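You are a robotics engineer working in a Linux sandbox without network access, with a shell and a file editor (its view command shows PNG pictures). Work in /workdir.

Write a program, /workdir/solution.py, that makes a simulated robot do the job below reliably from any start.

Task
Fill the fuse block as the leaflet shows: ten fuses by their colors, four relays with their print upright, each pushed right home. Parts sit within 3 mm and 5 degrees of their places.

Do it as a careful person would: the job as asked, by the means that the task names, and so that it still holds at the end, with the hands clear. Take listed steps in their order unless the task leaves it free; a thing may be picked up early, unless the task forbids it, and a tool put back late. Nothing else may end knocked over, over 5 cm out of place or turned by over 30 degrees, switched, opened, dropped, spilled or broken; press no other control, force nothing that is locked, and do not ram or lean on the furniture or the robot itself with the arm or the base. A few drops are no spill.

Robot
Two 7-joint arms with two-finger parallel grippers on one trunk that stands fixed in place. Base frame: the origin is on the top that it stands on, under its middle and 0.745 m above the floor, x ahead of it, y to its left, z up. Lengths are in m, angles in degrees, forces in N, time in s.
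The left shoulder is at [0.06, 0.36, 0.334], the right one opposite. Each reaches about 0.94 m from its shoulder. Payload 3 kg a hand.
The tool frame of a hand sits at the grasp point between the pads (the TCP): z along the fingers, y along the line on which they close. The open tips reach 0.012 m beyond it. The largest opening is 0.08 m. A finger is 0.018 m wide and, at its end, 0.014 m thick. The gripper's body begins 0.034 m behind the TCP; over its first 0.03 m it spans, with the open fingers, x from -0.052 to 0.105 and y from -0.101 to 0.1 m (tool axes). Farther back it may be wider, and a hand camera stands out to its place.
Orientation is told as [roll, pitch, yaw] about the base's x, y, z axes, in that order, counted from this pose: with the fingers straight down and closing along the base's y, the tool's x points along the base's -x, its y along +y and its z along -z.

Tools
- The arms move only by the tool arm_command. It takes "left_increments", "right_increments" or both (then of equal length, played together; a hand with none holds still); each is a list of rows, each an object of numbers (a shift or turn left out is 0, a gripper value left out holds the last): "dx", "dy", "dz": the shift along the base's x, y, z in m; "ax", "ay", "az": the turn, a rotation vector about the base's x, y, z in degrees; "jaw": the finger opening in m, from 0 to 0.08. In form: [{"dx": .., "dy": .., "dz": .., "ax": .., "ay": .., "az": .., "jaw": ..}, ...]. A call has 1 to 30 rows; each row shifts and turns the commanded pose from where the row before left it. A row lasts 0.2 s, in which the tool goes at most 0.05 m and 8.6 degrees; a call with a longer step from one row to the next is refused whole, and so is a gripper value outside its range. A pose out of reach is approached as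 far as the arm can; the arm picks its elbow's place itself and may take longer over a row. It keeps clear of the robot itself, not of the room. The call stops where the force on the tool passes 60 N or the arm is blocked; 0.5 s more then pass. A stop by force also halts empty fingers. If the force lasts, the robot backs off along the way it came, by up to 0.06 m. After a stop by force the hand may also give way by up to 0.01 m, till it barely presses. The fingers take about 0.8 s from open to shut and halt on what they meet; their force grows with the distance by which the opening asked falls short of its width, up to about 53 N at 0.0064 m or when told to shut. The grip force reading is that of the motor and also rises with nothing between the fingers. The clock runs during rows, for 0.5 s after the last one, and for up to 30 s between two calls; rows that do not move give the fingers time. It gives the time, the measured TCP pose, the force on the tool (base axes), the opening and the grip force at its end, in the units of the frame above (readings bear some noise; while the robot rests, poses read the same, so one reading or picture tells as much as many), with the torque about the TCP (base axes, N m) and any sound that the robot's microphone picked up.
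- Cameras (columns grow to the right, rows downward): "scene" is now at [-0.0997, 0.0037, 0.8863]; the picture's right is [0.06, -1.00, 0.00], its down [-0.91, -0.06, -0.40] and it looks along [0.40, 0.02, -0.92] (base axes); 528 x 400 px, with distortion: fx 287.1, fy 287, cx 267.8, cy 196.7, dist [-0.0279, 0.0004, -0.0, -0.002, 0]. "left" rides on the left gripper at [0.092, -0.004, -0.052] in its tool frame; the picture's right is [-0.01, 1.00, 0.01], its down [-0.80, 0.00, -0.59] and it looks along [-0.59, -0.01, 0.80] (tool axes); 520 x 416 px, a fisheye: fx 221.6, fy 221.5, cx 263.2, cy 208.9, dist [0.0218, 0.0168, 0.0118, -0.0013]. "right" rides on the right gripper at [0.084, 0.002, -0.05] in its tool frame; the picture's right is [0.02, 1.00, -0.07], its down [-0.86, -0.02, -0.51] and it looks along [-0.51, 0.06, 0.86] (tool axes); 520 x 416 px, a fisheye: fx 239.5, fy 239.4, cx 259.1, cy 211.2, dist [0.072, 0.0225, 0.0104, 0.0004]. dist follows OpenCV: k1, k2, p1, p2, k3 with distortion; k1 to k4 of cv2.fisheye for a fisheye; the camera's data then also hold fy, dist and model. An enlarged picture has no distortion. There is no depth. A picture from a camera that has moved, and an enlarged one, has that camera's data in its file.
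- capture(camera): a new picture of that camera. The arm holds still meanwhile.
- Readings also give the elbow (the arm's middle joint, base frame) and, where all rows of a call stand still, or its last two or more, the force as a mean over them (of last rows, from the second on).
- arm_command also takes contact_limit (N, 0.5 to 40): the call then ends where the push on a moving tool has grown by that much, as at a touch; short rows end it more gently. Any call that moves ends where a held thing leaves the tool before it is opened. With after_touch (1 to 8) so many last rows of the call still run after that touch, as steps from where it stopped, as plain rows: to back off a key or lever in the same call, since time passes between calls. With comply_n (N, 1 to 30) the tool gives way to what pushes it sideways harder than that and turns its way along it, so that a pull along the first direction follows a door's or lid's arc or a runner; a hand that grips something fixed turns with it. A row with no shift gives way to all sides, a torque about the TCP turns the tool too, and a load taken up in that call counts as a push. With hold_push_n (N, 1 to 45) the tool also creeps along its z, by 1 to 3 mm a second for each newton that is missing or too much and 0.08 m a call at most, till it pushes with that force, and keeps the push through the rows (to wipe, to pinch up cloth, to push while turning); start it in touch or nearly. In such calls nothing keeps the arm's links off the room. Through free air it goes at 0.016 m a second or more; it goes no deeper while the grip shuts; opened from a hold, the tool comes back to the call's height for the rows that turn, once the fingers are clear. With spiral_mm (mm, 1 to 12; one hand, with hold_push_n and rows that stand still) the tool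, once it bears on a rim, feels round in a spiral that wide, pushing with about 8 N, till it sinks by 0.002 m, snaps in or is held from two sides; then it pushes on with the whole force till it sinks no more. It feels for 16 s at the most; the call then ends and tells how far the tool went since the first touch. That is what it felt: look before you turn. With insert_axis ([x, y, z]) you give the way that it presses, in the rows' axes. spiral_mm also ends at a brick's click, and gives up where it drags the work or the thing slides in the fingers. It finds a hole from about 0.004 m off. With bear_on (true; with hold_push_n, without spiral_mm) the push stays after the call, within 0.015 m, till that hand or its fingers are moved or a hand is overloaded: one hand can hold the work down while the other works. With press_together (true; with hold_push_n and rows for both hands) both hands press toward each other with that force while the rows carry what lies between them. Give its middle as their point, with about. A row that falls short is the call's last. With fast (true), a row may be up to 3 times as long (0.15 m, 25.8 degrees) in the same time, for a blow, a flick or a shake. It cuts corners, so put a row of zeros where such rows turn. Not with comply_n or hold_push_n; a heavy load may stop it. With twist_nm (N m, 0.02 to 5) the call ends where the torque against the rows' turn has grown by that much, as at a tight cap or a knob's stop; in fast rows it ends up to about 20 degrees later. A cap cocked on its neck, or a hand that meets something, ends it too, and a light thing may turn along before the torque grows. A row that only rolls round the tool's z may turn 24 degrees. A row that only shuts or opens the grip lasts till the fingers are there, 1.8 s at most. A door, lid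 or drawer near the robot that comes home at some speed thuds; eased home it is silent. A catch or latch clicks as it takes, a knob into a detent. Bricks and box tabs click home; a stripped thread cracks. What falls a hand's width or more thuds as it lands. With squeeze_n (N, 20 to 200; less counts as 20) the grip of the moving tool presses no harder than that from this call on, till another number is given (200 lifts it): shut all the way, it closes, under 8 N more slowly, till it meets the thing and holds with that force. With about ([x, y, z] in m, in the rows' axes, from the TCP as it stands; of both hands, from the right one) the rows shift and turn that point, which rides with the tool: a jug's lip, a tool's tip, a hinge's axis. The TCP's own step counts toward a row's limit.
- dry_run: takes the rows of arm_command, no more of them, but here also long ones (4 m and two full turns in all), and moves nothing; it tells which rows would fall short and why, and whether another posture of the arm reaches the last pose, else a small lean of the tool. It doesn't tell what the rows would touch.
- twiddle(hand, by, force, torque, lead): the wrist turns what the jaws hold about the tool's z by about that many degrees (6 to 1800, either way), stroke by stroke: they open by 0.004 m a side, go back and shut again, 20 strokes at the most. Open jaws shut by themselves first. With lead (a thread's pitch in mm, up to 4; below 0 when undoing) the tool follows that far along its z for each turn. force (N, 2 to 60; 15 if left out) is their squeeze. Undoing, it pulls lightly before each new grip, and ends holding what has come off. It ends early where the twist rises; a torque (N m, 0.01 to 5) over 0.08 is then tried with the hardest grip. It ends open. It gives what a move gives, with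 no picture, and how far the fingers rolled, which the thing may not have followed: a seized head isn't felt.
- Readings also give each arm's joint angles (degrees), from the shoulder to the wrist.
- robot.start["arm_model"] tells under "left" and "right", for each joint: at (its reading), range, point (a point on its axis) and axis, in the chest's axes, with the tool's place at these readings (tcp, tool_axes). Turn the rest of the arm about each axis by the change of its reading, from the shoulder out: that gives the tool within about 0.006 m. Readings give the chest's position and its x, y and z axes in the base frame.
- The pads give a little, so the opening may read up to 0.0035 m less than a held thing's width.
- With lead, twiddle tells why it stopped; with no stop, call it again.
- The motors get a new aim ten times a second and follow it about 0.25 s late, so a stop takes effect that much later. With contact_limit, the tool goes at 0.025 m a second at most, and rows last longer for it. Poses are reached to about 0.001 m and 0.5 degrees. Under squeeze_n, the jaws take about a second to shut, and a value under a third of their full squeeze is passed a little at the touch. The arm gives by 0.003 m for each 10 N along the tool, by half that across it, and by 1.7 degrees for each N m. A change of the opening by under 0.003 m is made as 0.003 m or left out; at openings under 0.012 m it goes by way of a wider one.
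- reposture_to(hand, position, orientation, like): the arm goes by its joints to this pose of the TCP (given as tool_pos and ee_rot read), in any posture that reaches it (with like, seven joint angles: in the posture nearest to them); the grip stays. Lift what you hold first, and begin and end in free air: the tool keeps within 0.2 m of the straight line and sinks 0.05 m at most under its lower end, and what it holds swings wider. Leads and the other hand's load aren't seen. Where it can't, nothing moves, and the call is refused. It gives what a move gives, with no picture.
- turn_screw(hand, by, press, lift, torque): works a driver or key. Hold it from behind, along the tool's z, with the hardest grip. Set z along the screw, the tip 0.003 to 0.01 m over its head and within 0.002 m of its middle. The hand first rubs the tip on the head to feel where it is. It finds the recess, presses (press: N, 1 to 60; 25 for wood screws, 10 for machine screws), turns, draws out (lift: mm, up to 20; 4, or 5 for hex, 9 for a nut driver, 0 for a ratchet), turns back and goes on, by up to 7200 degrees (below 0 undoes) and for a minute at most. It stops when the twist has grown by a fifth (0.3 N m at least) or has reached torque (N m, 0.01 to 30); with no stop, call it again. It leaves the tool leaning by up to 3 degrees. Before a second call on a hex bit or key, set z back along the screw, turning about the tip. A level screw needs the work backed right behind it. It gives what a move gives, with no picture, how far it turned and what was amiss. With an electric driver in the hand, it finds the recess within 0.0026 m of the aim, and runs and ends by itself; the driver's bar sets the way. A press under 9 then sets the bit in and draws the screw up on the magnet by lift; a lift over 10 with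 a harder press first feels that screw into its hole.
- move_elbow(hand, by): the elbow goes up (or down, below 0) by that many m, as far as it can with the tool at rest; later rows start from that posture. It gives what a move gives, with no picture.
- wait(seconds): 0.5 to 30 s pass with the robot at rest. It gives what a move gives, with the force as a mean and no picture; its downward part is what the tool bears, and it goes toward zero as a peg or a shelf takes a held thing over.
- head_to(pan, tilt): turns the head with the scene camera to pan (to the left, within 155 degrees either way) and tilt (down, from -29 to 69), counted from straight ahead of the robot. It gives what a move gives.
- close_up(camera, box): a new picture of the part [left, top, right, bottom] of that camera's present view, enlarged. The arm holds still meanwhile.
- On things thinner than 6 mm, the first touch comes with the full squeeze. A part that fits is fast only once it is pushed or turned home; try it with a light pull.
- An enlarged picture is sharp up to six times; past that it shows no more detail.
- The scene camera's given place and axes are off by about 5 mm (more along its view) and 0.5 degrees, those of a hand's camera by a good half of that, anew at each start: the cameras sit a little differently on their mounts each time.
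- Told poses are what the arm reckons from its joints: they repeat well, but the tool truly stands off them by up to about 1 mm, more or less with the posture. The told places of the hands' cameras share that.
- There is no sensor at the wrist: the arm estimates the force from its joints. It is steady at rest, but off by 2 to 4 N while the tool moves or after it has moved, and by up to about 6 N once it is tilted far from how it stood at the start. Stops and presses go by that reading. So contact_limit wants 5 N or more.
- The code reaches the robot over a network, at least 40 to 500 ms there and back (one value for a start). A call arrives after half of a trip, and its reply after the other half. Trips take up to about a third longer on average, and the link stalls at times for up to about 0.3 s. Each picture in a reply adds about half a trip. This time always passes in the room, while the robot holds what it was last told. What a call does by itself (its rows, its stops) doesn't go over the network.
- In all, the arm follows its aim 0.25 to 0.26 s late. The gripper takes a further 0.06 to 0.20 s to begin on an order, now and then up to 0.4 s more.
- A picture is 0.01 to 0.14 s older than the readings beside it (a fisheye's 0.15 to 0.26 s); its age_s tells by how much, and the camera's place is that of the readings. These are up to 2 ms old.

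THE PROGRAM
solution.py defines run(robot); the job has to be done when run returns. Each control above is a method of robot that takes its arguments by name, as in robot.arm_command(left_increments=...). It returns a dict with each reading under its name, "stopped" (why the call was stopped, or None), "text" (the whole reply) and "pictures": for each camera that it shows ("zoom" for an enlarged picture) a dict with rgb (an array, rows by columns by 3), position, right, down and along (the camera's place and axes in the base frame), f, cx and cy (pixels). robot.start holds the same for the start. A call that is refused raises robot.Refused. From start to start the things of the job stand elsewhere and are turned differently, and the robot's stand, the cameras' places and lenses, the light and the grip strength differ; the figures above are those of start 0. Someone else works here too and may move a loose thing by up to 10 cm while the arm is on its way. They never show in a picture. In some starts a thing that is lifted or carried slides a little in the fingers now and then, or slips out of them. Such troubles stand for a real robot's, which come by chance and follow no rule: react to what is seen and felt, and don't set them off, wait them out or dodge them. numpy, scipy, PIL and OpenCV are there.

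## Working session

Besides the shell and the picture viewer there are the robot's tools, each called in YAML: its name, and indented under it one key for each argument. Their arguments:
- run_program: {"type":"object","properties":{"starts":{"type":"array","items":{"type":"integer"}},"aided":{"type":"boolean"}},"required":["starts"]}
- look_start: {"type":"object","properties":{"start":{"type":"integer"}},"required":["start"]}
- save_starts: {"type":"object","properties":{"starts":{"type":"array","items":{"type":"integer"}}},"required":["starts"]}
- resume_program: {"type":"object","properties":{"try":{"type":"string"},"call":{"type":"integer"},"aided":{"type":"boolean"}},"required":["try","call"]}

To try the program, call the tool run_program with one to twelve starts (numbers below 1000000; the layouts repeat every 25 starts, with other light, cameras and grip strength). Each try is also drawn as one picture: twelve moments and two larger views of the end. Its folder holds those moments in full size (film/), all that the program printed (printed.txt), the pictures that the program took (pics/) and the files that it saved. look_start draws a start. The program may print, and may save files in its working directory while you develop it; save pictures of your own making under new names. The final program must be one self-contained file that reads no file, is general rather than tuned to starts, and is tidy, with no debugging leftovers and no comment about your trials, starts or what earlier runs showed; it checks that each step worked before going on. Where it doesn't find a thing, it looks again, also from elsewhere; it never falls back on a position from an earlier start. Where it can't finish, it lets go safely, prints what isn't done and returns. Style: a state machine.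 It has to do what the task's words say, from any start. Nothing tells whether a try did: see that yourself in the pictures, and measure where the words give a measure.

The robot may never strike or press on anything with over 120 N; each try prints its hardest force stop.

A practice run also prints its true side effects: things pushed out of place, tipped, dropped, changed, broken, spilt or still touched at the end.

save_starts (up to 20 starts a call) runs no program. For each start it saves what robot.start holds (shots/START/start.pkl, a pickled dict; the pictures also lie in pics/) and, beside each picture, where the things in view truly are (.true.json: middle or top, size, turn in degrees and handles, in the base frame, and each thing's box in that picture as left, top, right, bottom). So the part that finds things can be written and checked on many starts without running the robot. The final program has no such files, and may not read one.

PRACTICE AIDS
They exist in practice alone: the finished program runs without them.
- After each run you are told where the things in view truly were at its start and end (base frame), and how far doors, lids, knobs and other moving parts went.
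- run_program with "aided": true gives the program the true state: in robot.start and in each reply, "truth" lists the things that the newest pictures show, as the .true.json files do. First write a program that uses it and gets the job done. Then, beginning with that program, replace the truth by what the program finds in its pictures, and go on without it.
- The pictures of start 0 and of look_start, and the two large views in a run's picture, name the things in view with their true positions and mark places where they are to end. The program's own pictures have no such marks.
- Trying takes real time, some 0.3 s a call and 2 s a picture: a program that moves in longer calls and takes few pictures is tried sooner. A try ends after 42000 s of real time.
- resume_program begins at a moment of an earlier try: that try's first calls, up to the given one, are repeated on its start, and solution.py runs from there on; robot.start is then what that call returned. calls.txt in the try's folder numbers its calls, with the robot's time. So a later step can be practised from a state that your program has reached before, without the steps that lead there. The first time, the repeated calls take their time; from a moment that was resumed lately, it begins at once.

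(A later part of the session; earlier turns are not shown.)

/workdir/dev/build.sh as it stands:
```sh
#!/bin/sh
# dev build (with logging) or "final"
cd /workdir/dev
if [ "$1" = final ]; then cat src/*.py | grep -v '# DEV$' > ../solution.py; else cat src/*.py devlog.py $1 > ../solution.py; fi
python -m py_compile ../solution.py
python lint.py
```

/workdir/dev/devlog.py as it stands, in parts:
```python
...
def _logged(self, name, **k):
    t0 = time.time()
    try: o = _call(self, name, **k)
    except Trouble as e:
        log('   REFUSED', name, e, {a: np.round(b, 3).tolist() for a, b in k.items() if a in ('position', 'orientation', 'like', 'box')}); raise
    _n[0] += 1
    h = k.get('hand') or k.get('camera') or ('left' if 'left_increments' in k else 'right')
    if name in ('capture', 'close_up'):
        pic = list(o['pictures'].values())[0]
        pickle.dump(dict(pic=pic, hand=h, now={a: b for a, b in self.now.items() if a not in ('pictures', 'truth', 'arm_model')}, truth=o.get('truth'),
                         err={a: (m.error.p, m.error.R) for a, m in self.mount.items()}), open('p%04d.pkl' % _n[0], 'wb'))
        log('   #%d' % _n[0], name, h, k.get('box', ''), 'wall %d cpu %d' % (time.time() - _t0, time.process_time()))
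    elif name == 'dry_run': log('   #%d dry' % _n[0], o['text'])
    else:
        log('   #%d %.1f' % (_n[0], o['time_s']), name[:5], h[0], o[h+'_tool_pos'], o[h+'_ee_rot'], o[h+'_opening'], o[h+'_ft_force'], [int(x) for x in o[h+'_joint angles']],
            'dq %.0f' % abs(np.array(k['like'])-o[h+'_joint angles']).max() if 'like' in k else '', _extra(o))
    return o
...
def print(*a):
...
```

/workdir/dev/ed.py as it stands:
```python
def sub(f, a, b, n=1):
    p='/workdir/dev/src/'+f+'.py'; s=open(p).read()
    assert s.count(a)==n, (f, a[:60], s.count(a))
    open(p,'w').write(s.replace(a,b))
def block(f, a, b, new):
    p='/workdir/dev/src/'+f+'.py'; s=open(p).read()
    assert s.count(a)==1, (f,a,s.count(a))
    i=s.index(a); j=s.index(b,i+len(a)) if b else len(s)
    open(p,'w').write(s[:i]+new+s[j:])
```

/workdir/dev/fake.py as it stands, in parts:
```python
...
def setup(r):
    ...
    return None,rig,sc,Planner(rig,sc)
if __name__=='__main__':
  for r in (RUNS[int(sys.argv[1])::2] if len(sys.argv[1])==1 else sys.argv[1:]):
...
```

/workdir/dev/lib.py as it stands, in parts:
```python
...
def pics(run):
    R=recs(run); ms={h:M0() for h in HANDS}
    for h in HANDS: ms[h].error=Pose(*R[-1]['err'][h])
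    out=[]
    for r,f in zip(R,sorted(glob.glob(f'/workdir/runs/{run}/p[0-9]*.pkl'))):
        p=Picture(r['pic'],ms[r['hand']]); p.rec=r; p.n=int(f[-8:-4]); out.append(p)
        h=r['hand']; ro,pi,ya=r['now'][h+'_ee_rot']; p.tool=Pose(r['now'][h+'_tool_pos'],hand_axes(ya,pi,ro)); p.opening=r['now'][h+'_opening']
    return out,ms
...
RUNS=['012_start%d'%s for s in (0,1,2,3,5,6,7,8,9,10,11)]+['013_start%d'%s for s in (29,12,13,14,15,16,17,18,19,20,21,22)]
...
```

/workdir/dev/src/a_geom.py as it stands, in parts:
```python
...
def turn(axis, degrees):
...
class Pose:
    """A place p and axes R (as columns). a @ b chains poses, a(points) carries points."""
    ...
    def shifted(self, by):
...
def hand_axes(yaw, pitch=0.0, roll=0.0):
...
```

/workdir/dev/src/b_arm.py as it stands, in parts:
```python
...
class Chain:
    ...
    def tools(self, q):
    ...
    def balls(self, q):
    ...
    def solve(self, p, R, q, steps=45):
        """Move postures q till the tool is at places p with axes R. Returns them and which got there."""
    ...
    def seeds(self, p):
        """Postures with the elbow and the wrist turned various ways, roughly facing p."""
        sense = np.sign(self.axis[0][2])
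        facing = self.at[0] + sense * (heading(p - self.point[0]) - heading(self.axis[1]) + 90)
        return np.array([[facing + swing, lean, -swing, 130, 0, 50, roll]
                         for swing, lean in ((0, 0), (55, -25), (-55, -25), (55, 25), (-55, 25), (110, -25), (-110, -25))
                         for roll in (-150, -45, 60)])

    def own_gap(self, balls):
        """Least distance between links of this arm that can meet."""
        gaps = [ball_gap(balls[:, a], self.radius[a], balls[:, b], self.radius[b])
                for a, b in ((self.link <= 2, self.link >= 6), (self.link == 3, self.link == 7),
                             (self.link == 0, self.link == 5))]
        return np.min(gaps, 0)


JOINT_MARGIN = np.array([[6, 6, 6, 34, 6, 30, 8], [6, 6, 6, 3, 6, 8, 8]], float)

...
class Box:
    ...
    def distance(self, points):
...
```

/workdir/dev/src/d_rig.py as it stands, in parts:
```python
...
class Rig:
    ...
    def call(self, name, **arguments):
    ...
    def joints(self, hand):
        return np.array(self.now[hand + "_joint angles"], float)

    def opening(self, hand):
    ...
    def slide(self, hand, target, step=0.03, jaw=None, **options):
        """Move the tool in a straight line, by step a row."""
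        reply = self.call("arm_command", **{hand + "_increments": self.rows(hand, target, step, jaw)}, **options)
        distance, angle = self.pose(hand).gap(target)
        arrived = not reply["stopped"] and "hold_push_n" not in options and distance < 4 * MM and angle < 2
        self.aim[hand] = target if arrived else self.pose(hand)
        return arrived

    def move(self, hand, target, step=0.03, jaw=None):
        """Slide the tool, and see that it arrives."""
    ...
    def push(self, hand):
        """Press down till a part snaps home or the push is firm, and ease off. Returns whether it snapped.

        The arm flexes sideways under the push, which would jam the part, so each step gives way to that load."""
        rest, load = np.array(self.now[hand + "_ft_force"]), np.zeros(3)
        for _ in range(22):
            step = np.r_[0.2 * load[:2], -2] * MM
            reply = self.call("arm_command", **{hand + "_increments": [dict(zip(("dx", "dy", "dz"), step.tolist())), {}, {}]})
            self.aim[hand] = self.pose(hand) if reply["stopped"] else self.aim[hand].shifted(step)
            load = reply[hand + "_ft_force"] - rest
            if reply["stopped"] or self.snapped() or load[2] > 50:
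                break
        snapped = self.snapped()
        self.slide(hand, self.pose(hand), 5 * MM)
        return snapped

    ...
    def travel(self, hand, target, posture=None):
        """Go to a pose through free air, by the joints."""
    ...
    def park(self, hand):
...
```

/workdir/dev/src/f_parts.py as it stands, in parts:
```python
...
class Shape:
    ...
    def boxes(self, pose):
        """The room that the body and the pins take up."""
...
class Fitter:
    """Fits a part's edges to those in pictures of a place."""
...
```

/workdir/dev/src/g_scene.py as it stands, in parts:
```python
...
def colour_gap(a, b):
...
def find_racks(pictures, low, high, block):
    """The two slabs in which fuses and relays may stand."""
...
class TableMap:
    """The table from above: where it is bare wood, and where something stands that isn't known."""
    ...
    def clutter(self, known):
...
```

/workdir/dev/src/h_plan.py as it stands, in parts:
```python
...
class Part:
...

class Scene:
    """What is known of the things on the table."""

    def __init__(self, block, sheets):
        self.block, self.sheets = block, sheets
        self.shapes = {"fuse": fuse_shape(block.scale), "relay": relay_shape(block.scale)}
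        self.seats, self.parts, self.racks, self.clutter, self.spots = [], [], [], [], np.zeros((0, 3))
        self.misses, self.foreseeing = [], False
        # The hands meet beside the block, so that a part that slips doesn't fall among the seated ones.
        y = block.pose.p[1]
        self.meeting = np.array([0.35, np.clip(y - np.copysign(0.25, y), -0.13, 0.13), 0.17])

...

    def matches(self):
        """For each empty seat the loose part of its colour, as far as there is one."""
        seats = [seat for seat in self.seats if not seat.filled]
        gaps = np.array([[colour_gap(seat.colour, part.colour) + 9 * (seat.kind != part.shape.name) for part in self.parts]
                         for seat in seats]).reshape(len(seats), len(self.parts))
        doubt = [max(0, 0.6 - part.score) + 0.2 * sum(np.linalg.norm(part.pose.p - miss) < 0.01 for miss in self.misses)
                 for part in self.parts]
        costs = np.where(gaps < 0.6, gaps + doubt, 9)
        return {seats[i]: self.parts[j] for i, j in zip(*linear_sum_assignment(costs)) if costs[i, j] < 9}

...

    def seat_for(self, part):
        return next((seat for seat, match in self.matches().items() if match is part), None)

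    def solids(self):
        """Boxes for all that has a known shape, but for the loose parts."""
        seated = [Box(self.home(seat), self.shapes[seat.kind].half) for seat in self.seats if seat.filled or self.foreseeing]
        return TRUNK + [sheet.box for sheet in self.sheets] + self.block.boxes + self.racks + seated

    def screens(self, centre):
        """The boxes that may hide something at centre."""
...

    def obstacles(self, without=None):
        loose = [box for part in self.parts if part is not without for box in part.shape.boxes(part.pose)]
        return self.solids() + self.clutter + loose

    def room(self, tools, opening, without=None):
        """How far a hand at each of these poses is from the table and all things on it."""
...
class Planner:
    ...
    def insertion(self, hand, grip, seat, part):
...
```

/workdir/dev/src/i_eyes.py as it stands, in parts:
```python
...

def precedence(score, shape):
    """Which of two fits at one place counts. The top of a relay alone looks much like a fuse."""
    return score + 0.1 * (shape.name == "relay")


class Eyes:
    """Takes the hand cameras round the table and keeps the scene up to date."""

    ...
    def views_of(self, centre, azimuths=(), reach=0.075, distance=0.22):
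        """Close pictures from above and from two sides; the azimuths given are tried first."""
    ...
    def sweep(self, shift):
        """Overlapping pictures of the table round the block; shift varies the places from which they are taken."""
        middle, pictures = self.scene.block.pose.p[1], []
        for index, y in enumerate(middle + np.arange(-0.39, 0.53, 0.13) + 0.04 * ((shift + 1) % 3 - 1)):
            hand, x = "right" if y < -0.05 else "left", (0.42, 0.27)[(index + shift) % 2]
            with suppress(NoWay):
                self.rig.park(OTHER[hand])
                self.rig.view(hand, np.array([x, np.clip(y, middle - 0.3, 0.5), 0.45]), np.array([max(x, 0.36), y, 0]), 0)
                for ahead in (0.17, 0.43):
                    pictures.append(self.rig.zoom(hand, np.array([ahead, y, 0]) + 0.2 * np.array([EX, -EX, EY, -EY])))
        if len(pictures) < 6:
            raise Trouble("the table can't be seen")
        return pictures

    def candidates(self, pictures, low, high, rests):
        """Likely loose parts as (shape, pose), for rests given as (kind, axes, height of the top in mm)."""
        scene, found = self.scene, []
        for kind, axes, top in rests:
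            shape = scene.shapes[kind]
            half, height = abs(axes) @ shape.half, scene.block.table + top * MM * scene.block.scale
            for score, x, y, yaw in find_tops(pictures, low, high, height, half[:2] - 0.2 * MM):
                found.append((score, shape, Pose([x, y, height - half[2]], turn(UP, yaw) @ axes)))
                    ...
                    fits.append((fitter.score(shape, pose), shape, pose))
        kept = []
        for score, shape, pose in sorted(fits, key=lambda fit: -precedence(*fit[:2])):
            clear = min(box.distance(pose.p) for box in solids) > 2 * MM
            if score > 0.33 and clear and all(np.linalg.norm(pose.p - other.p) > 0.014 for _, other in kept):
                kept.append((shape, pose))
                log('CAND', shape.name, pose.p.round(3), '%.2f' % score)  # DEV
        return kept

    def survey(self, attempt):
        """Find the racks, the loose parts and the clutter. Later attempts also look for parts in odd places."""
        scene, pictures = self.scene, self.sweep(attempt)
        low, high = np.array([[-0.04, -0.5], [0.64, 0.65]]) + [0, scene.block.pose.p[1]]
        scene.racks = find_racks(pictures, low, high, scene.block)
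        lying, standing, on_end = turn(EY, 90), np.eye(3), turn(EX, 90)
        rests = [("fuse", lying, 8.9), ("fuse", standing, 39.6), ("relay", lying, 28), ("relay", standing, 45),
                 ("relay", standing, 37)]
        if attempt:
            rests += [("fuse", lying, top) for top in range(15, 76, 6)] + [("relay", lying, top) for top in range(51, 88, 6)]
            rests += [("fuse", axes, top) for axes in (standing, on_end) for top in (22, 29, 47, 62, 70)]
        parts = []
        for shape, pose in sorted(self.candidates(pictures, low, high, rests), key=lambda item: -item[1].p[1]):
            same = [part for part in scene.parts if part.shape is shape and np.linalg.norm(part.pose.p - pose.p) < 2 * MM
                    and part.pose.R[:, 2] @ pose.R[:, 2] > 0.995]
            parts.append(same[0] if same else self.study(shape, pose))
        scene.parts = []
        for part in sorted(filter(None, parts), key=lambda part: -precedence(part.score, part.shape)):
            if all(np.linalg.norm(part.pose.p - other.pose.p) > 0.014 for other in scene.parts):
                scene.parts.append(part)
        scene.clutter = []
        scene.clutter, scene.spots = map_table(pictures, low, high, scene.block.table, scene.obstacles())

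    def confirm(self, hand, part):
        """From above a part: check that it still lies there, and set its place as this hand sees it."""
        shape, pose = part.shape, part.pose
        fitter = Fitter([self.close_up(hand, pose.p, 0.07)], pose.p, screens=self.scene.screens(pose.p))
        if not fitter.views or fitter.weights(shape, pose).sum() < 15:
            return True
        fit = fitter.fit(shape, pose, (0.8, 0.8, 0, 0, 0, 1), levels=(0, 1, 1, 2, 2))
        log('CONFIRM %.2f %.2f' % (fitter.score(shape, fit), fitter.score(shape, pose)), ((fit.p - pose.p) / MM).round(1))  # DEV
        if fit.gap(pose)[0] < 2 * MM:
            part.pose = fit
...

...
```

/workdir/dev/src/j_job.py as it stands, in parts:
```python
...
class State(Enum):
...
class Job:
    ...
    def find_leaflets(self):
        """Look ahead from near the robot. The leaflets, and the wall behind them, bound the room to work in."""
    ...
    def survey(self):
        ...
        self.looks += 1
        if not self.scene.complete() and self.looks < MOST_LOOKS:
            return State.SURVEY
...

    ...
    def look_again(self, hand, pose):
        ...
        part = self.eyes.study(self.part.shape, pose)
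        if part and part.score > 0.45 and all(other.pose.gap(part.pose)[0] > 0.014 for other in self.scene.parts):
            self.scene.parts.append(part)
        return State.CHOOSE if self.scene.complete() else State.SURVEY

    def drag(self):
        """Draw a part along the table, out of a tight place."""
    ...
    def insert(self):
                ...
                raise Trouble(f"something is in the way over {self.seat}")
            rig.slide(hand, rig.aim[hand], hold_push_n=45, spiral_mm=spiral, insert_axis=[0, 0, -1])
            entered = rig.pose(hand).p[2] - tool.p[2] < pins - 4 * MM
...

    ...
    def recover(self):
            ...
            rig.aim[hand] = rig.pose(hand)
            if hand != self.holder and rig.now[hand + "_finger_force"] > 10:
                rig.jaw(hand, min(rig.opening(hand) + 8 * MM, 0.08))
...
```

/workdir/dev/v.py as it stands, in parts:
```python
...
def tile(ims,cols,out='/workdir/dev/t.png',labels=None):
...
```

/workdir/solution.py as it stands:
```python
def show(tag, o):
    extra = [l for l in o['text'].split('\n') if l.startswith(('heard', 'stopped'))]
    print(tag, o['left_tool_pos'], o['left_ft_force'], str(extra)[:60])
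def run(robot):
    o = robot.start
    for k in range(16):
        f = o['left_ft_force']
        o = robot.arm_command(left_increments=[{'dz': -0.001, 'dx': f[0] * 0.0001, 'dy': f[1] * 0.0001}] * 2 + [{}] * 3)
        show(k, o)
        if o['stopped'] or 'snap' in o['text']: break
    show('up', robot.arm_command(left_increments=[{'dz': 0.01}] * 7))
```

View /workdir/dev/t.png

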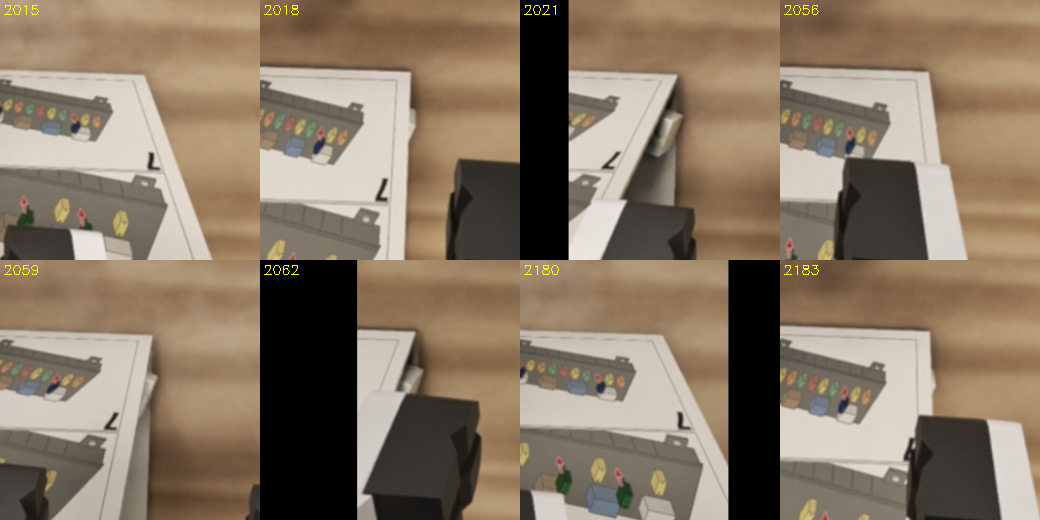

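```bash
cd /workdir/dev
python - <<'E'
from ed import *
block('i_eyes','        kept = []\n        for score, shape, pose in sorted(fits','    def confirm(','''        kept = []
        for score, shape, pose in sorted(fits, key=lambda fit: -precedence(*fit[:2])):
            clear = min(box.distance(pose.p) for box in solids) > 2 * MM
            if score > 0.33 and clear and all(np.linalg.norm(pose.p - other.p) > 0.014 for _, _, other in kept):
                kept.append((score, shape, pose))
                log('CAND', shape.name, pose.p.round(3), '%.2f' % score)  # DEV
        return kept

    def still_there(self, part, pictures):
        fitter = Fitter(pictures, part.pose.p, screens=self.scene.screens(part.pose.p))
        if not fitter.views:
            return False
        fit = fitter.fit(part.shape, part.pose, (1, 1, 0, 0, 0, 2), count=64)
        return fitter.score(part.shape, fit) > 0.36 and np.hypot(*np.divide(fit.gap(part.pose), (1.5 * MM, 5))) < 1

    def survey(self, attempt):
        """Find the racks, the loose parts and all else on the table. Later attempts also look for parts in odd places."""
        scene, pictures = self.scene, self.sweep(attempt)
        low, high = np.array([[-0.04, -0.5], [0.64, 0.78]]) + [0, scene.block.pose.p[1]]
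        scene.racks = find_racks(pictures, low, high - [0, 0.25], scene.block) or scene.racks
        table = TableMap(pictures, low, high, scene.block.table, scene.solids())
        bulky = table.bulky(scene.solids())
        scene.bulky += bulky
        self.rig.obstacles += bulky
        lying, standing, on_end = turn(EY, 90), np.eye(3), turn(EX, 90)
        rests = [("fuse", lying, 8.9), ("fuse", standing, 39.6), ("relay", lying, 28), ("relay", standing, 45),
                 ("relay", standing, 37)]
        if attempt:
            rests += [("fuse", lying, top) for top in range(15, 76, 6)] + [("relay", lying, top) for top in range(51, 88, 6)]
            rests += [("fuse", axes, top) for axes in (standing, on_end) for top in (22, 29, 47, 62, 70)]
        doubtful = [part for part in scene.parts if not self.still_there(part, pictures)]
        scene.parts = [part for part in scene.parts if part not in doubtful]
        leads = [(part.score, part.shape, part.pose) for part in doubtful]
        leads += self.candidates(pictures, low, high - [0, 0.1 if attempt else 0.25], rests)
        for score, shape, pose in sorted(leads, key=lambda lead: (lead[0] < 0.44, -lead[2].p[1])):
            known = any(part.pose.gap(pose)[0] < 0.014 and scene.sure(part) for part in scene.matches().values())
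            if not known and (score >= 0.44 or not scene.complete(surely=True)):
                scene.add(self.study(shape, pose))
        scene.clutter = table.clutter(scene.solids() + scene.loose())
        spots = table.spots() if scene.spots is None else scene.spots
        scene.spots = spots[np.min([box.distance(spots) for box in scene.clutter + TRUNK], 0) > 0.035]

''')
sub('i_eyes','np.arange(-0.39, 0.53, 0.13)','np.arange(-0.39, 0.66, 0.13)')
sub('i_eyes','''def precedence(score, shape):
    """Which of two fits at one place counts. The top of a relay alone looks much like a fuse."""
    return score + 0.1 * (shape.name == "relay")


''','')
sub('h_plan','''class Scene:
''','''def precedence(score, shape):
    """Which of two fits at one place counts. The top of a relay alone looks much like a fuse."""
    return score + 0.1 * (shape.name == "relay")


class Scene:
''')
sub('h_plan','''        self.seats, self.parts, self.racks, self.clutter, self.spots = [], [], [], [], np.zeros((0, 3))
        self.misses, self.foreseeing = [], False
''','''        self.seats, self.parts, self.racks, self.bulky, self.clutter, self.misses = [], [], [], [], [], []
        self.spots, self.foreseeing = None, False
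''')
block('h_plan','    def matches(self):','    def seat_for(','''    def add(self, part):
        """Note a part that was seen, unless a better fit is known at its place."""
        rivals = [other for other in self.parts if part and other.pose.gap(part.pose)[0] < 0.014]
        if part and all(precedence(part.score, part.shape) > precedence(other.score, other.shape) for other in rivals):
            self.parts = [other for other in self.parts if other not in rivals] + [part]

    def doubt(self, part):
        """It grows as a part's fit gets poorer, and with each time that nothing was got at its place."""
        return max(0, 0.6 - part.score + 0.1 * sum(np.linalg.norm(part.pose.p - miss) < 0.01 for miss in self.misses))

    def sure(self, part):
        return self.doubt(part) < 0.125

    def matches(self):
        """For each empty seat the loose part of its colour, as far as there is one."""
        seats = [seat for seat in self.seats if not seat.filled]
        gaps = np.array([[colour_gap(seat.colour, part.colour) + 9 * (seat.kind != part.shape.name) for part in self.parts]
                         for seat in seats]).reshape(len(seats), len(self.parts))
        doubt = np.array([self.doubt(part) for part in self.parts])
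        costs = np.where((gaps < 0.6) & (doubt < 0.45), gaps + doubt, 9)
        return {seats[i]: self.parts[j] for i, j in zip(*linear_sum_assignment(costs)) if costs[i, j] < 9}

    def complete(self, surely=False):
        """Whether a part is known for each empty seat."""
        known = [part for part in self.matches().values() if not surely or self.sure(part)]
        return len(known) == sum(not seat.filled for seat in self.seats)

''')
sub('h_plan','self.block.boxes + self.racks + seated','self.block.boxes + self.racks + self.bulky + seated')
sub('h_plan','''    def obstacles(self, without=None):
        loose = [box for part in self.parts if part is not without for box in part.shape.boxes(part.pose)]
        return self.solids() + self.clutter + loose
''','''    def loose(self, without=None):
        return [box for part in self.parts if part is not without for box in part.shape.boxes(part.pose)]

    def obstacles(self, without=None):
        return self.solids() + self.clutter + self.loose(without)
''')
sub('j_job','''        if part and part.score > 0.45 and all(other.pose.gap(part.pose)[0] > 0.014 for other in self.scene.parts):
            self.scene.parts.append(part)
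        return State.CHOOSE if self.scene.complete() else State.SURVEY
''','''        self.scene.add(part)
        return State.CHOOSE if part and self.scene.sure(part) and self.scene.complete() else State.SURVEY
''')
sub('j_job','if not self.scene.complete() and self.looks < MOST_LOOKS:','if not self.scene.complete(surely=True) and self.looks < MOST_LOOKS:')
sub('j_job','''        return State.CHOOSE if self.scene.complete() else State.SURVEY

    def finish''','''        return State.CHOOSE if self.scene.complete(surely=True) else State.SURVEY

    def finish''')
E
grep -h "^STUDY" ../runs/019_start6/log.txt ../runs/019_start11/log.txt ../runs/014_start0/log.txt ../runs/014_start7/log.txt | awk '{for(i=1;i<=NF;i++) if($i=="score") print $2,$(i+1),$(i+3),$(i+5)}' | sort -k2n | tr '\n' ';'
cat > sim.py <<'E'
"""Offline kinematic run of the whole Job with ideal perception. usage: sim.py <0|1|runs..> [-s seed] [-v]"""
from fake import *
import lib
V='-v' in sys.argv
def log(*a):
    if V: print(*a,flush=True)
lib.log=log; lib.print=lambda *a: None
class Refused(Exception): pass
class Kin:
    Refused=Refused
    def __init__(s,rig): s.rig=rig; s.q={h:rig.parked[h].copy() for h in HANDS}; s.P={h:PARKED[h] for h in HANDS}; s.o={h:0.08 for h in HANDS}; s.t=0; s.carry=[]; s.job=None
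    def reply(s,text=''):
        o=dict(stopped=None,text=text,time_s=s.t)
        for h in HANDS:
            o[h+'_tool_pos']=s.P[h].p; o[h+'_ee_rot']=Rotation.from_matrix(s.P[h].R@FINGERS_DOWN).as_euler('xyz',degrees=True); o[h+'_joint angles']=s.q[h]
            o[h+'_opening']=s.o[h]; o[h+'_finger_force']=0; o[h+'_ft_force']=[0,0,0]
        return o
    def reposture_to(s,hand,position,orientation,like):
        if s.job.holder==hand: s.carry.append(s.rig.chain[hand].tools(np.linspace(s.q[hand],like,8))[0])
        s.q[hand]=np.array(like); s.P[hand]=Pose(position,hand_axes(*orientation[::-1])); s.t+=2.6; return s.reply()
    def arm_command(s,**k):
        h='left' if 'left_increments' in k else 'right'; c=s.rig.chain[h]; s.t+=0.9
        for r in k[h+'_increments']:
            g=lambda *n:np.array([r.get(x,0) for x in n]); P=Pose(s.P[h].p+g('dx','dy','dz'),turn(g('ax','ay','az'),1)@s.P[h].R); s.t+=0.2
            m=lib.JOINT_MARGIN; lib.JOINT_MARGIN=m*0.3; q,ok=c.solve(P.p[None],P.R[None],s.q[h][None],8); lib.JOINT_MARGIN=m
            if not ok[0]: break
            s.q[h]=q[0]; s.P[h]=P; s.o[h]=r.get('jaw',s.o[h])
        return s.reply('heard: snap' if 'spiral_mm' in k else '')
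class SimEyes(Eyes):
    def close_up(s,hand,centre,reach):
        class P: pose=s.rig.pose(hand)@s.rig.mount[hand].told
        return P
    def confirm(s,hand,part): return True
    def study(s,shape,pose):
        n=len(s.views_of(pose.p)); p=s.job.part; new=Part(shape,pose,0.7,p.colour,True)
        if n<3: s.job.ev.append('v%d'%n)
        s.job.world[s.job.world.index(p)]=new; return new
    def survey(s,attempt): s.scene.parts=[p for p in s.job.world]; s.job.ev.append('S')
class SimJob(Job):
    def holds(s,hand,grip): return s.rig.opening(hand)==0
    def look_at_grip(s,hands=None): s.part.print_read=True
    def lower(s,hand,tool,careful=0.045):
        return super().lower(hand,tool,careful)+(6*MM if s.plan.job=='wipe' else 0)
    def inspect(s):
        for t in s.scene.seats: t.home=t.filled
        return State.FINISH
    def after_trouble(s,state):
        s.ev.append('T(%s:%s)'%(state.name,sys.exc_info()[1])); return super().after_trouble(state) if s.troubles<6 else State.END
for nm,tg in dict(lay='L',drag='D',hand_over='h',insert='').items():
    def mk(nm,tg):
        def f(s):
            r=getattr(Job,nm)(s)
            if nm=='insert':
                if s.seat.filled: s.world.remove(s.part); s.ev.append('. ')
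            else: s.ev.append(tg if nm!='drag' else 'P' if s.plan.job=='pinch' else 'W')
            return r
        return f
    setattr(SimJob,nm,mk(nm,tg))
def make(r,seed):
    _,rig,sc,pl=setup(r); rnd=np.random.default_rng(seed); sc.spots=sc.spots[np.min([box.distance(sc.spots) for box in sc.clutter + TRUNK], 0) > 0.035]
    b=Box(Pose([0.31,sc.block.pose.p[1]+0.62,0]),np.array([0.14,0.09,0.15])); sc.bulky=[b]; rig.obstacles.append(b)
    if seed:
        for kind in ('fuse','relay'):
            ps=[p for p in sc.parts if p.shape.name==kind]; cols=[p.colour for p in ps]
            for p,i in zip(ps,rnd.permutation(len(ps))):
                p.colour=cols[i]
                if kind=='relay': p.pose=p.pose@Pose(R=turn(UP,90*rnd.integers(4)))
    for p in sc.parts: p.score=0.7
    k=Kin(rig); start=rig.robot; job=SimJob(start); rig.robot=k; rig.now=k.reply(); rig.aim=dict(k.P); k.job=job
    job.rig,job.scene,job.planner,job.eyes=rig,sc,pl,SimEyes(rig,sc); job.eyes.job=job; job.world=list(sc.parts); job.ev=[]
    job.find_leaflets=lambda:State.CHOOSE
    return job,k
if __name__=='__main__':
    seed=int(sys.argv[sys.argv.index('-s')+1]) if '-s' in sys.argv else 0
    for r in (RUNS[int(sys.argv[1])::2] if len(sys.argv[1])==1 else [a for a in sys.argv[1:] if 'start' in a]):
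        t=time.time(); job,k=make(r,seed); n=len(job.world); job.run(); C=np.vstack(k.carry); y=job.scene.block.pose.p[1]
        print(r[9:],'%d/%d'%(sum(s.filled for s in job.scene.seats),n),'cpu%d sim%d'%(time.time()-t,k.t),'carry %.0fm x%.2f..%.2f y%.2f..%.2f z%.2f'%(sum(np.linalg.norm(np.diff(c,axis=0),axis=1).sum() for c in k.carry),C[:,0].min(),C[:,0].max(),C[:,1].min()-y,C[:,1].max()-y,C[:,2].max()),''.join(job.ev),flush=True)
E
cat > t30.py <<'E'
from fake import *
for r in ('012_start2','012_start1','013_start22','012_start0','013_start20'):
    _,rig,sc,pl=setup(r); print(r)
    for seat in sorted(sc.seats,key=lambda s:(s.kind,s.number)):
        if seat.kind=='fuse' and seat.number%3: continue
        part=next(p for p in sc.parts if p.shape.name==seat.kind); o=[]
        for hand in HANDS:
            for yaw in ((0,90,180,270) if seat.kind=='relay' else (0,)):
                g=Pose(UP*(part.shape.half[2]-0.01+TIP),hand_axes(yaw))
                o.append('%4.1f'%pl.insertion(hand,g,seat,part).cost)
        print('  ',seat.kind,seat.number,*o)
E
python t30.py
```

```text
fuse 0.10 43 0.07;fuse 0.15 40 0.25;fuse 0.18 43 0.22;fuse 0.19 26 0.14;fuse 0.19 30 0.23;fuse 0.19 39 0.11;fuse 0.19 42 0.17;fuse 0.19 67 0.04;relay 0.19 28 0.33;relay 0.19 28 0.33;relay 0.19 28 0.34;relay 0.19 28 0.34;relay 0.19 29 0.33;relay 0.19 30 0.33;relay 0.19 31 0.33;fuse 0.20 -166 0.01;fuse 0.20 150 0.01;fuse 0.20 26 0.15;fuse 0.20 29 0.17;fuse 0.20 31 0.18;fuse 0.20 32 0.18;fuse 0.20 40 0.11;relay 0.20 29 0.33;relay 0.20 30 0.33;fuse 0.21 30 0.14;fuse 0.21 30 0.23;fuse 0.21 47 0.08;relay 0.21 31 0.31;relay 0.21 34 0.34;fuse 0.22 27 0.13;fuse 0.22 28 0.13;fuse 0.22 28 0.35;fuse 0.22 29 0.13;fuse 0.22 29 0.13;fuse 0.22 29 0.35;fuse 0.22 43 0.09;fuse 0.22 45 0.10;fuse 0.22 61 0.06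;fuse 0.23 30 0.14;fuse 0.23 65 0.03;fuse 0.23 79 0.04;relay 0.23 175 0.02;relay 0.23 30 0.34;relay 0.23 35 0.33;fuse 0.24 29 0.35;fuse 0.24 30 0.12;fuse 0.24 32 0.12;fuse 0.24 39 0.05;fuse 0.24 45 0.14;fuse 0.24 81 0.04;relay 0.24 22 0.07;relay 0.24 34 0.30;fuse 0.25 131 0.01;fuse 0.25 77 0.04;fuse 0.26 26 0.05;fuse 0.26 53 0.03;relay 0.26 -145 0.01;fuse 0.27 19 0.07;fuse 0.27 38 0.15;fuse 0.28 158 0.01;relay 0.28 -161 0.01;relay 0.28 30 0.36;relay 0.28 40 0.28;fuse 0.29 109 0.01;relay 0.29 29 0.35;fuse 0.30 48 0.11;relay 0.31 134 0.01;fuse 0.32 43 0.28;fuse 0.35 -139 0.41;fuse 0.35 53 0.06;fuse 0.35 69 0.02;relay 0.35 -156 0.01;relay 0.35 -169 0.02;relay 0.35 18 0.42;fuse 0.36 -165 0.05;fuse 0.36 38 0.20;fuse 0.36 47 0.16;fuse 0.37 44 0.16;fuse 0.38 81 0.03;fuse 0.40 31 0.17;fuse 0.41 79 0.03;fuse 0.42 -142 0.52;fuse 0.43 56 0.04;relay 0.43 18 0.41;relay 0.43 60 0.03;relay 0.45 -95 0.01;relay 0.45 19 0.42;fuse 0.47 123 0.47;relay 0.47 18 0.41;relay 0.49 -122 0.02;relay 0.49 -84 0.01;relay 0.49 20 0.41;relay 0.50 -108 0.01;relay 0.50 -132 0.02;relay 0.50 -19 0.01;relay 0.50 -78 0.00;relay 0.51 -88 0.00;relay 0.51 55 0.03;fuse 0.52 -143 0.60;relay 0.52 19 0.42;relay 0.52 2 0.00;relay 0.52 25 0.01;relay 0.52 32 0.02;fuse 0.53 -144 0.60;relay 0.53 -111 0.01;relay 0.53 -114 0.01;relay 0.53 -130 0.02;relay 0.53 -73 0.00;relay 0.53 167 0.01;relay 0.54 -111 0.01;relay 0.54 -74 0.00;relay 0.54 1 0.01;relay 0.54 18 0.40;relay 0.54 19 0.42;relay 0.54 33 0.02;fuse 0.55 -137 0.47;fuse 0.55 -144 0.60;fuse 0.55 124 0.44;fuse 0.55 14 0.61;fuse 0.55 47 0.61;fuse 0.55 51 0.72;relay 0.55 -112 0.01;relay 0.55 -119 0.01;relay 0.55 15 0.01;relay 0.55 166 0.01;relay 0.55 178 0.01;relay 0.55 7 0.01;fuse 0.56 -142 0.55;fuse 0.56 123 0.46;fuse 0.56 123 0.50;relay 0.56 -143 0.52;relay 0.56 -56 0.01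;relay 0.56 10 0.01;relay 0.56 19 0.01;relay 0.56 20 0.43;relay 0.56 34 0.02;fuse 0.57 122 0.47;relay 0.57 17 0.01;fuse 0.58 -136 0.47;fuse 0.58 -143 0.60;fuse 0.58 -144 0.60;fuse 0.58 125 0.44;fuse 0.58 15 0.53;fuse 0.58 50 0.59;relay 0.58 -53 0.01;fuse 0.59 -3 0.61;fuse 0.59 16 0.64;relay 0.59 1 0.01;relay 0.59 12 0.01;relay 0.59 86 0.01;fuse 0.60 -143 0.60;fuse 0.60 -3 0.62;fuse 0.60 124 0.44;fuse 0.60 135 0.43;fuse 0.60 48 0.63;fuse 0.60 51 0.73;relay 0.60 -142 0.52;relay 0.60 21 0.36;fuse 0.61 -136 0.52;fuse 0.61 -143 0.58;fuse 0.61 -143 0.60;fuse 0.61 -143 0.60;fuse 0.61 -144 0.62;fuse 0.61 122 0.48;fuse 0.61 131 0.51;fuse 0.61 132 0.42;fuse 0.61 132 0.46;fuse 0.61 22 0.64;fuse 0.61 52 0.71;relay 0.61 -143 0.56;relay 0.61 158 0.01;fuse 0.62 -2 0.59;fuse 0.62 -3 0.59;fuse 0.62 49 0.62;fuse 0.62 50 0.61;fuse 0.62 50 0.61;relay 0.62 20 0.36;relay 0.62 29 0.03;fuse 0.63 -140 0.51;fuse 0.63 122 0.46;fuse 0.63 124 0.44;fuse 0.63 131 0.43;fuse 0.63 15 0.52;fuse 0.63 49 0.62;fuse 0.63 50 0.61;relay 0.63 21 0.36;fuse 0.64 -144 0.60;fuse 0.64 -144 0.61;fuse 0.64 -3 0.63;fuse 0.64 122 0.48;fuse 0.64 123 0.48;fuse 0.64 134 0.44;fuse 0.64 134 0.45;fuse 0.64 15 0.52;fuse 0.64 15 0.53;fuse 0.64 48 0.64;fuse 0.64 5 0.62;fuse 0.64 50 0.62;fuse 0.64 52 0.71;fuse 0.64 52 0.71;relay 0.64 21 0.36;fuse 0.65 -143 0.60;fuse 0.65 -4 0.59;fuse 0.65 125 0.44;fuse 0.65 131 0.40;fuse 0.65 132 0.52;fuse 0.65 134 0.45;fuse 0.65 135 0.42;fuse 0.65 135 0.46;fuse 0.65 14 0.62;fuse 0.65 14 0.63;fuse 0.65 50 0.62;fuse 0.65 50 0.63;relay 0.65 -143 0.57;fuse 0.66 -138 0.44;fuse 0.66 -138 0.47;fuse 0.66 -140 0.45;fuse 0.66 -143 0.59;fuse 0.66 134 0.45;fuse 0.66 14 0.52;fuse 0.66 15 0.65;fuse 0.66 48 0.67;fuse 0.66 5 0.61;fuse 0.66 5 0.62;fuse 0.66 50 0.61;fuse 0.66 50 0.62;fuse 0.66 50 0.63;fuse 0.66 52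 0.71;fuse 0.67 -144 0.61;fuse 0.67 15 0.52;fuse 0.67 15 0.62;fuse 0.67 18 0.68;fuse 0.67 20 0.60;fuse 0.67 50 0.59;fuse 0.67 50 0.62;fuse 0.67 52 0.71;fuse 0.68 -137 0.49;fuse 0.68 -142 0.51;fuse 0.68 128 0.51;fuse 0.68 131 0.39;fuse 0.68 132 0.49;fuse 0.68 134 0.43;fuse 0.68 134 0.45;fuse 0.68 134 0.45;fuse 0.68 135 0.42;fuse 0.68 5 0.63;fuse 0.68 50 0.57;relay 0.68 -141 0.48;fuse 0.69 -138 0.48;fuse 0.69 128 0.45;fuse 0.69 134 0.49;fuse 0.69 134 0.49;fuse 0.69 20 0.64;fuse 0.69 22 0.71;fuse 0.69 48 0.65;fuse 0.69 5 0.63;fuse 0.69 50 0.62;fuse 0.70 -136 0.46;fuse 0.70 -136 0.47;fuse 0.70 -139 0.52;fuse 0.70 0 0.60;fuse 0.70 1 0.64;fuse 0.70 1 0.64;fuse 0.70 1 0.66;fuse 0.70 131 0.39;fuse 0.70 131 0.39;fuse 0.70 132 0.39;fuse 0.70 132 0.40;fuse 0.70 132 0.40;fuse 0.70 134 0.45;fuse 0.70 134 0.45;fuse 0.70 17 0.67;fuse 0.70 5 0.62;fuse 0.70 50 0.65;fuse 0.70 50 0.75;fuse 0.70 52 0.77;fuse 0.71 -136 0.47;fuse 0.71 -136 0.48;fuse 0.71 -136 0.50;fuse 0.71 -136 0.55;fuse 0.71 -142 0.58;fuse 0.71 131 0.39;fuse 0.71 133 0.39;fuse 0.71 133 0.40;fuse 0.71 134 0.45;fuse 0.71 21 0.71;fuse 0.71 21 0.75;fuse 0.71 48 0.65;fuse 0.71 53 0.65;fuse 0.72 -0 0.60;fuse 0.72 -137 0.47;fuse 0.72 128 0.49;fuse 0.72 134 0.45;fuse 0.72 134 0.45;fuse 0.72 50 0.73;fuse 0.73 -136 0.48;fuse 0.73 -141 0.58;fuse 0.73 -141 0.61;fuse 0.73 134 0.45;fuse 0.73 134 0.45;fuse 0.74 50 0.60;fuse 0.74 50 0.61;fuse 0.74 54 0.71;fuse 0.75 21 0.52;fuse 0.76 21 0.52;fuse 0.76 48 0.57;fuse 0.77 23 0.67;fuse 0.77 51 0.57;fuse 0.78 50 0.58;fuse 0.79 23 0.60;fuse 0.79 24 0.59;fuse 0.79 49 0.57;relay 0.84 -142 0.54;012_start2
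   fuse 0  inf  inf
   fuse 3  inf  inf
   fuse 6  inf  inf
   fuse 9  inf  1.1
   relay 0  inf  inf  inf  inf  inf  inf  inf  inf
   relay 1  inf  inf  inf  inf  inf  inf  inf  3.2
   relay 2  inf  inf  inf  inf  1.3  1.1  1.0  2.1
   relay 3  inf  inf  inf  inf  0.8  0.6  0.6  1.2
012_start1
   fuse 0  0.2  inf
   fuse 3  inf  inf
   fuse 6  inf  1.3
   fuse 9  inf  0.6
   relay 0  inf  inf  inf  inf  1.0  0.9  1.1  1.5
   relay 1  inf  inf  inf  inf  0.8  0.7  0.9  1.6
   relay 2  inf  inf  inf  inf  0.5  0.5  0.6  1.3
   relay 3  inf  inf  inf  inf  0.3  0.3  0.4  1.1
013_start22
   fuse 0  0.6  inf
   fuse 3  0.5  inf
   fuse 6  inf  inf
   fuse 9  inf  inf
   relay 0  0.3  0.1  1.0  0.4  inf  inf  inf  inf
   relay 1  0.4  0.4  1.2  0.6  inf  inf  inf  inf
   relay 2  inf  inf  inf  inf  inf  inf  inf  inf
   relay 3  inf  inf  inf  inf  inf  inf  inf  3.5
012_start0
   fuse 0  0.3  0.2
   fuse 3  0.1  0.4
   fuse 6  0.1  1.0
   fuse 9  0.1  inf
   relay 0  0.1  0.1  1.1  0.3  1.1  0.2  0.2  0.4
   relay 1  0.1  0.1  0.8  0.3  1.2  0.2  0.2  0.4
   relay 2  0.1  0.1  0.7  0.3  1.1  0.4  0.4  0.6
   relay 3  0.1  0.2  0.7  0.3  1.1  0.7  0.7  1.0
013_start20
   fuse 0  0.1  0.8
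   fuse 3  0.1  inf
   fuse 6  0.3  inf
   fuse 9  0.3  inf
   relay 0  0.1  0.1  0.9  0.4  1.1  0.3  0.4  0.6
   relay 1  0.1  0.1  0.8  0.3  1.2  0.7  0.8  1.0
   relay 2  0.1  0.1  0.8  0.3  1.9  1.2  1.3  1.5
   relay 3  0.1  0.1  0.8  0.3  inf  inf  inf  inf
```

```bash
cd /workdir/dev; cat > t31.py <<'E'
from fake import *
import lib
_,rig,sc,pl=setup('012_start2'); c=rig.chain['right']; rnd=np.random.default_rng(0)
print(c.low,c.high)
for r in ('012_start2','012_start1','013_start22','013_start20'):
    s=setup(r)[2]; print(r,[ '%.3f/%.2f'%(np.linalg.norm((s.block.at(p)-c.point[0])[:2]),np.linalg.norm((s.block.at(p)-[0.06,.36,0])[:2])) for p in np.vstack([SEATS['fuse'][::2],SEATS['fuse'][-1:],SEATS['relay']])])
lib.JOINT_MARGIN=np.array([[4,4,4,30,4,4,4],[4,4,4,2,4,4,4]],float)
for rad in (0.21,0.225,0.24,0.255,0.27,0.29):
  for z in (0.05,0.125):
    n=1500; q0=rnd.uniform(c.low,c.high,(n,7)); q0[:,3]=150
    p=np.tile([0.06+rad,-0.36,z],(n,1)); R=np.tile(hand_axes(90),(n,1,1))
    q,ok=c.solve(p,R,q0,80); q=q[ok]; B=c.balls(q); own=c.own_gap(B); room=np.minimum(q-c.low,c.high-q).min(1)
    mv=(c.link>=3)&(c.radius>0.04)
    ob=np.min([(b.distance(B[:,mv])-c.radius[mv]).min(1) for b in rig.obstacles],0); fl=(B[:,mv,2]-c.radius[mv]).min(1)
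    g=np.minimum(np.minimum(own,ob),fl-0.06)
    print(rad,z,len(q),(g>0.02).sum())
    for i in np.argsort(-np.minimum(g,0.05)-np.minimum(room,8)*0.003)[:3]: print('    ',q[i].round().astype(int),'own %.3f ob %.3f fl %.3f room %.0f'%(own[i],ob[i],fl[i],room[i]))
E
python t31.py
```

```text
[-164.  -99. -164.    6. -164.  -33. -209.] [164.  99. 164. 174. 164. 179. 119.]
012_start2 ['0.240/0.80', '0.250/0.84', '0.266/0.88', '0.288/0.92', '0.314/0.96', '0.328/0.98', '0.296/0.83', '0.310/0.88', '0.332/0.93', '0.361/0.98']
012_start1 ['0.282/0.78', '0.291/0.82', '0.306/0.86', '0.325/0.90', '0.348/0.95', '0.361/0.97', '0.339/0.81', '0.351/0.86', '0.371/0.91', '0.397/0.96']
013_start22 ['0.234/0.71', '0.227/0.74', '0.228/0.78', '0.236/0.82', '0.250/0.86', '0.259/0.88', '0.284/0.74', '0.281/0.79', '0.287/0.83', '0.302/0.88']
013_start20 ['0.351/0.52', '0.320/0.56', '0.293/0.60', '0.269/0.64', '0.251/0.68', '0.244/0.70', '0.382/0.56', '0.349/0.61', '0.322/0.66', '0.303/0.71']
0.21 0.05 482 482
     [  20   12  -37  165 -124   -9   18] own 0.040 ob 0.074 fl 0.127 room 9
     [  20   12  -39  166 -122   -9   15] own 0.040 ob 0.070 fl 0.127 room 8
     [  20   12  -38  166 -123   -9   16] own 0.040 ob 0.071 fl 0.127 room 8
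0.21 0.125 80 80
     [  97   12 -107  161 -152  -25   54] own 0.023 ob 0.086 fl 0.202 room 8
     [  97   13 -107  161 -150  -26   51] own 0.023 ob 0.086 fl 0.202 room 7
     [ -84  -13   73  161 -149  -26   51] own 0.023 ob 0.086 fl 0.202 room 7
0.225 0.05 169 169
     [  24   15  -40  162 -125  -11   20] own 0.055 ob 0.091 fl 0.127 room 12
     [ -31   15   48  165  114  -12 -188] own 0.055 ob 0.091 fl 0.127 room 9
     [ -31   15   49  165  114  -12 -188] own 0.055 ob 0.091 fl 0.127 room 9
0.225 0.125 114 114
     [  88   13  -98  159 -150  -26   53] own 0.031 ob 0.100 fl 0.202 room 7
     [  88   13  -98  159 -150  -26   53] own 0.031 ob 0.100 fl 0.202 room 7
     [  88   13  -98  159 -150  -26   53] own 0.031 ob 0.100 fl 0.202 room 7
0.24 0.05 812 812
     [  33   18  -49  161 -117  -15   13] own 0.070 ob 0.090 fl 0.127 room 13
     [-144  -18  128  162 -113  -16   10] own 0.070 ob 0.083 fl 0.127 room 12
     [ -36   18   52  162  113  -16 -189] own 0.070 ob 0.106 fl 0.127 room 12
0.24 0.125 250 250
     [  78   11  -87  155 -154  -26   58] own 0.043 ob 0.114 fl 0.202 room 7
     [-101  -12   92  156 -152  -27   56] own 0.043 ob 0.114 fl 0.202 room 6
     [-101  -12   92  156 -152  -27   55] own 0.043 ob 0.114 fl 0.202 room 6
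0.255 0.05 1035 906
     [  20   18  -31  153 -141  -14   42] own 0.085 ob 0.121 fl 0.127 room 19
     [ 140  -22 -125  159  112  -19 -190] own 0.085 ob 0.121 fl 0.127 room 14
     [  22   18  -33  154 -138  -15   39] own 0.085 ob 0.121 fl 0.127 room 18
0.255 0.125 188 188
     [-110  -12  102  153 -153  -27   58] own 0.057 ob 0.128 fl 0.202 room 6
     [-110  -12  102  153 -153  -27   58] own 0.057 ob 0.128 fl 0.202 room 6
     [-110  -12  102  153 -153  -27   58] own 0.057 ob 0.128 fl 0.202 room 6
0.27 0.05 1026 895
     [ 138  -25 -125  156  113  -22 -193] own 0.100 ob 0.121 fl 0.127 room 11
     [  21   20  -31  150 -141  -16   44] own 0.100 ob 0.134 fl 0.127 room 17
     [ -42   25   55  156  113  -22 -193] own 0.100 ob 0.121 fl 0.127 room 11
0.27 0.125 971 634
     [-119  -12  112  150 -155  -28   60] own 0.074 ob 0.136 fl 0.202 room 5
     [-119  -12  112  150 -155  -28   60] own 0.074 ob 0.136 fl 0.202 room 5
     [-119  -12  112  150 -155  -28   60] own 0.074 ob 0.136 fl 0.202 room 5
0.29 0.05 1027 881
     [  71  -72 -106  165 -100   69  -35] own 0.052 ob 0.059 fl 0.127 room 9
     [-110   73   74  165 -101   70  -35] own 0.051 ob 0.059 fl 0.127 room 9
     [-110   73   74  165 -101   69  -35] own 0.051 ob 0.059 fl 0.127 room 9
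0.29 0.125 938 635
     [ 63 -79 -88 168 -86  80 -38] own 0.058 ob 0.081 fl 0.202 room 6
     [ 63 -78 -88 168 -86  78 -39] own 0.059 ob 0.083 fl 0.202 room 6
     [ 63 -77 -88 168 -85  78 -39] own 0.059 ob 0.084 fl 0.202 room 6
```

```bash
cd /workdir/dev; python - <<'E'
from ed import *
block('b_arm','        return np.array([[facing + swing, lean, -swing, 130','    def own_gap','''        usual = [[facing + swing, lean, -swing, 130, 0, 50, roll]
                 for swing, lean in ((0, 0), (55, -25), (-55, -25), (55, 25), (-55, 25), (110, -25), (-110, -25))
                 for roll in (-150, -45, 60)]
        # Only with the forearm rolled over can the hand point straight down close to the arm's own foot.
        rolled = [[facing, 10, 0, 150, over, -20, roll] for over in (-145, 145) for roll in (-130, 40)]
        return np.array(usual + rolled)

''')
sub('b_arm','[6, 6, 6, 34, 6, 30, 8]','[6, 6, 6, 34, 6, 3, 8]')
E
cat > x_roll.py <<'E'

def run(robot):
    job = Job(robot); job.find_leaflets(); rig = job.rig; rig.park('left'); c = rig.chain['right']
    for rad, over, yaw, z in ((0.27, -145, 90, 0.12), (0.26, 145, 90, 0.12), (0.25, -145, -90, 0.12), (0.26, 145, -90, 0.125), (0.24, -145, 90, 0.125)):
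        P = Pose([0.06 + rad, -0.37, z], hand_axes(yaw))
        q, ok = c.solve(np.array([P.p] * 2), np.array([P.R] * 2), [[0, 10, 0, 150, over, -20, r] for r in (-130, 40)])
        log('== TRY', rad, over, yaw, ok, q.round(), c.own_gap(c.balls(q)))
        if not ok.any(): continue
        try:
            rig.travel('right', Pose([0.36, -0.25, 0.17], hand_axes(45)))
            rig.leg('right', rig.joints('right'), q[ok][0], P)
            P = Pose([0.06 + 0.228, -0.37, z], P.R)
            rig.move('right', P, jaw=0)
            rig.move('right', P.shifted(-0.03 * UP), 0.015)
            rig.slide('right', P.shifted(-0.065 * UP), 0.004, contact_limit=9)
            rig.call('arm_command', right_increments=[{}] * 30)
            rig.move('right', P, 0.015)
            rig.move('right', P.shifted(0.032 * EX))
        except Trouble as e: log('TROUBLE', e)
E
./build.sh x_roll.py | grep -v "undefined top"; python t30.py
```

```text
012_start2
   fuse 0  inf  inf
   fuse 3  inf  3.6
   fuse 6  inf  3.1
   fuse 9  inf  0.9
   relay 0  inf  inf  inf  inf  3.2  3.2  3.2  3.2
   relay 1  inf  inf  inf  inf  inf  inf  inf  3.2
   relay 2  inf  inf  inf  inf  1.1  0.9  0.9  2.1
   relay 3  inf  inf  inf  inf  0.7  0.5  0.5  1.2
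012_start1
   fuse 0  0.2  3.2
   fuse 3  inf  3.2
   fuse 6  inf  1.0
   fuse 9  inf  0.5
   relay 0  inf  inf  inf  inf  0.9  0.8  0.9  1.5
   relay 1  inf  inf  inf  inf  0.7  0.6  0.8  1.6
   relay 2  inf  inf  inf  inf  0.4  0.4  0.6  1.3
   relay 3  inf  inf  inf  inf  0.2  0.2  0.4  1.1
013_start22
   fuse 0  0.6  inf
   fuse 3  0.5  inf
   fuse 6  inf  4.0
   fuse 9  inf  3.3
   relay 0  0.3  0.1  1.0  0.4  3.1  3.0  3.1  3.0
   relay 1  0.4  0.4  1.2  0.6  3.2  3.0  3.3  3.0
   relay 2  inf  inf  inf  inf  3.1  3.1  3.1  3.1
   relay 3  inf  inf  inf  inf  3.4  3.4  3.3  3.4
012_start0
   fuse 0  0.2  0.2
   fuse 3  0.1  0.4
   fuse 6  0.1  0.9
   fuse 9  0.1  3.2
   relay 0  0.1  0.1  1.1  0.3  1.1  0.2  0.2  0.4
   relay 1  0.1  0.1  0.8  0.3  1.2  0.2  0.2  0.4
   relay 2  0.1  0.1  0.7  0.3  1.1  0.4  0.4  0.6
   relay 3  0.1  0.2  0.7  0.3  1.1  0.7  0.7  0.9
013_start20
   fuse 0  0.1  0.6
   fuse 3  0.1  3.4
   fuse 6  0.3  3.0
   fuse 9  0.3  4.0
   relay 0  0.1  0.1  0.9  0.4  1.1  0.3  0.3  0.5
   relay 1  0.1  0.1  0.8  0.3  1.2  0.6  0.7  0.9
   relay 2  0.1  0.1  0.8  0.3  1.9  1.0  1.1  1.3
   relay 3  0.1  0.1  0.8  0.3  3.4  3.4  3.4  3.4
```

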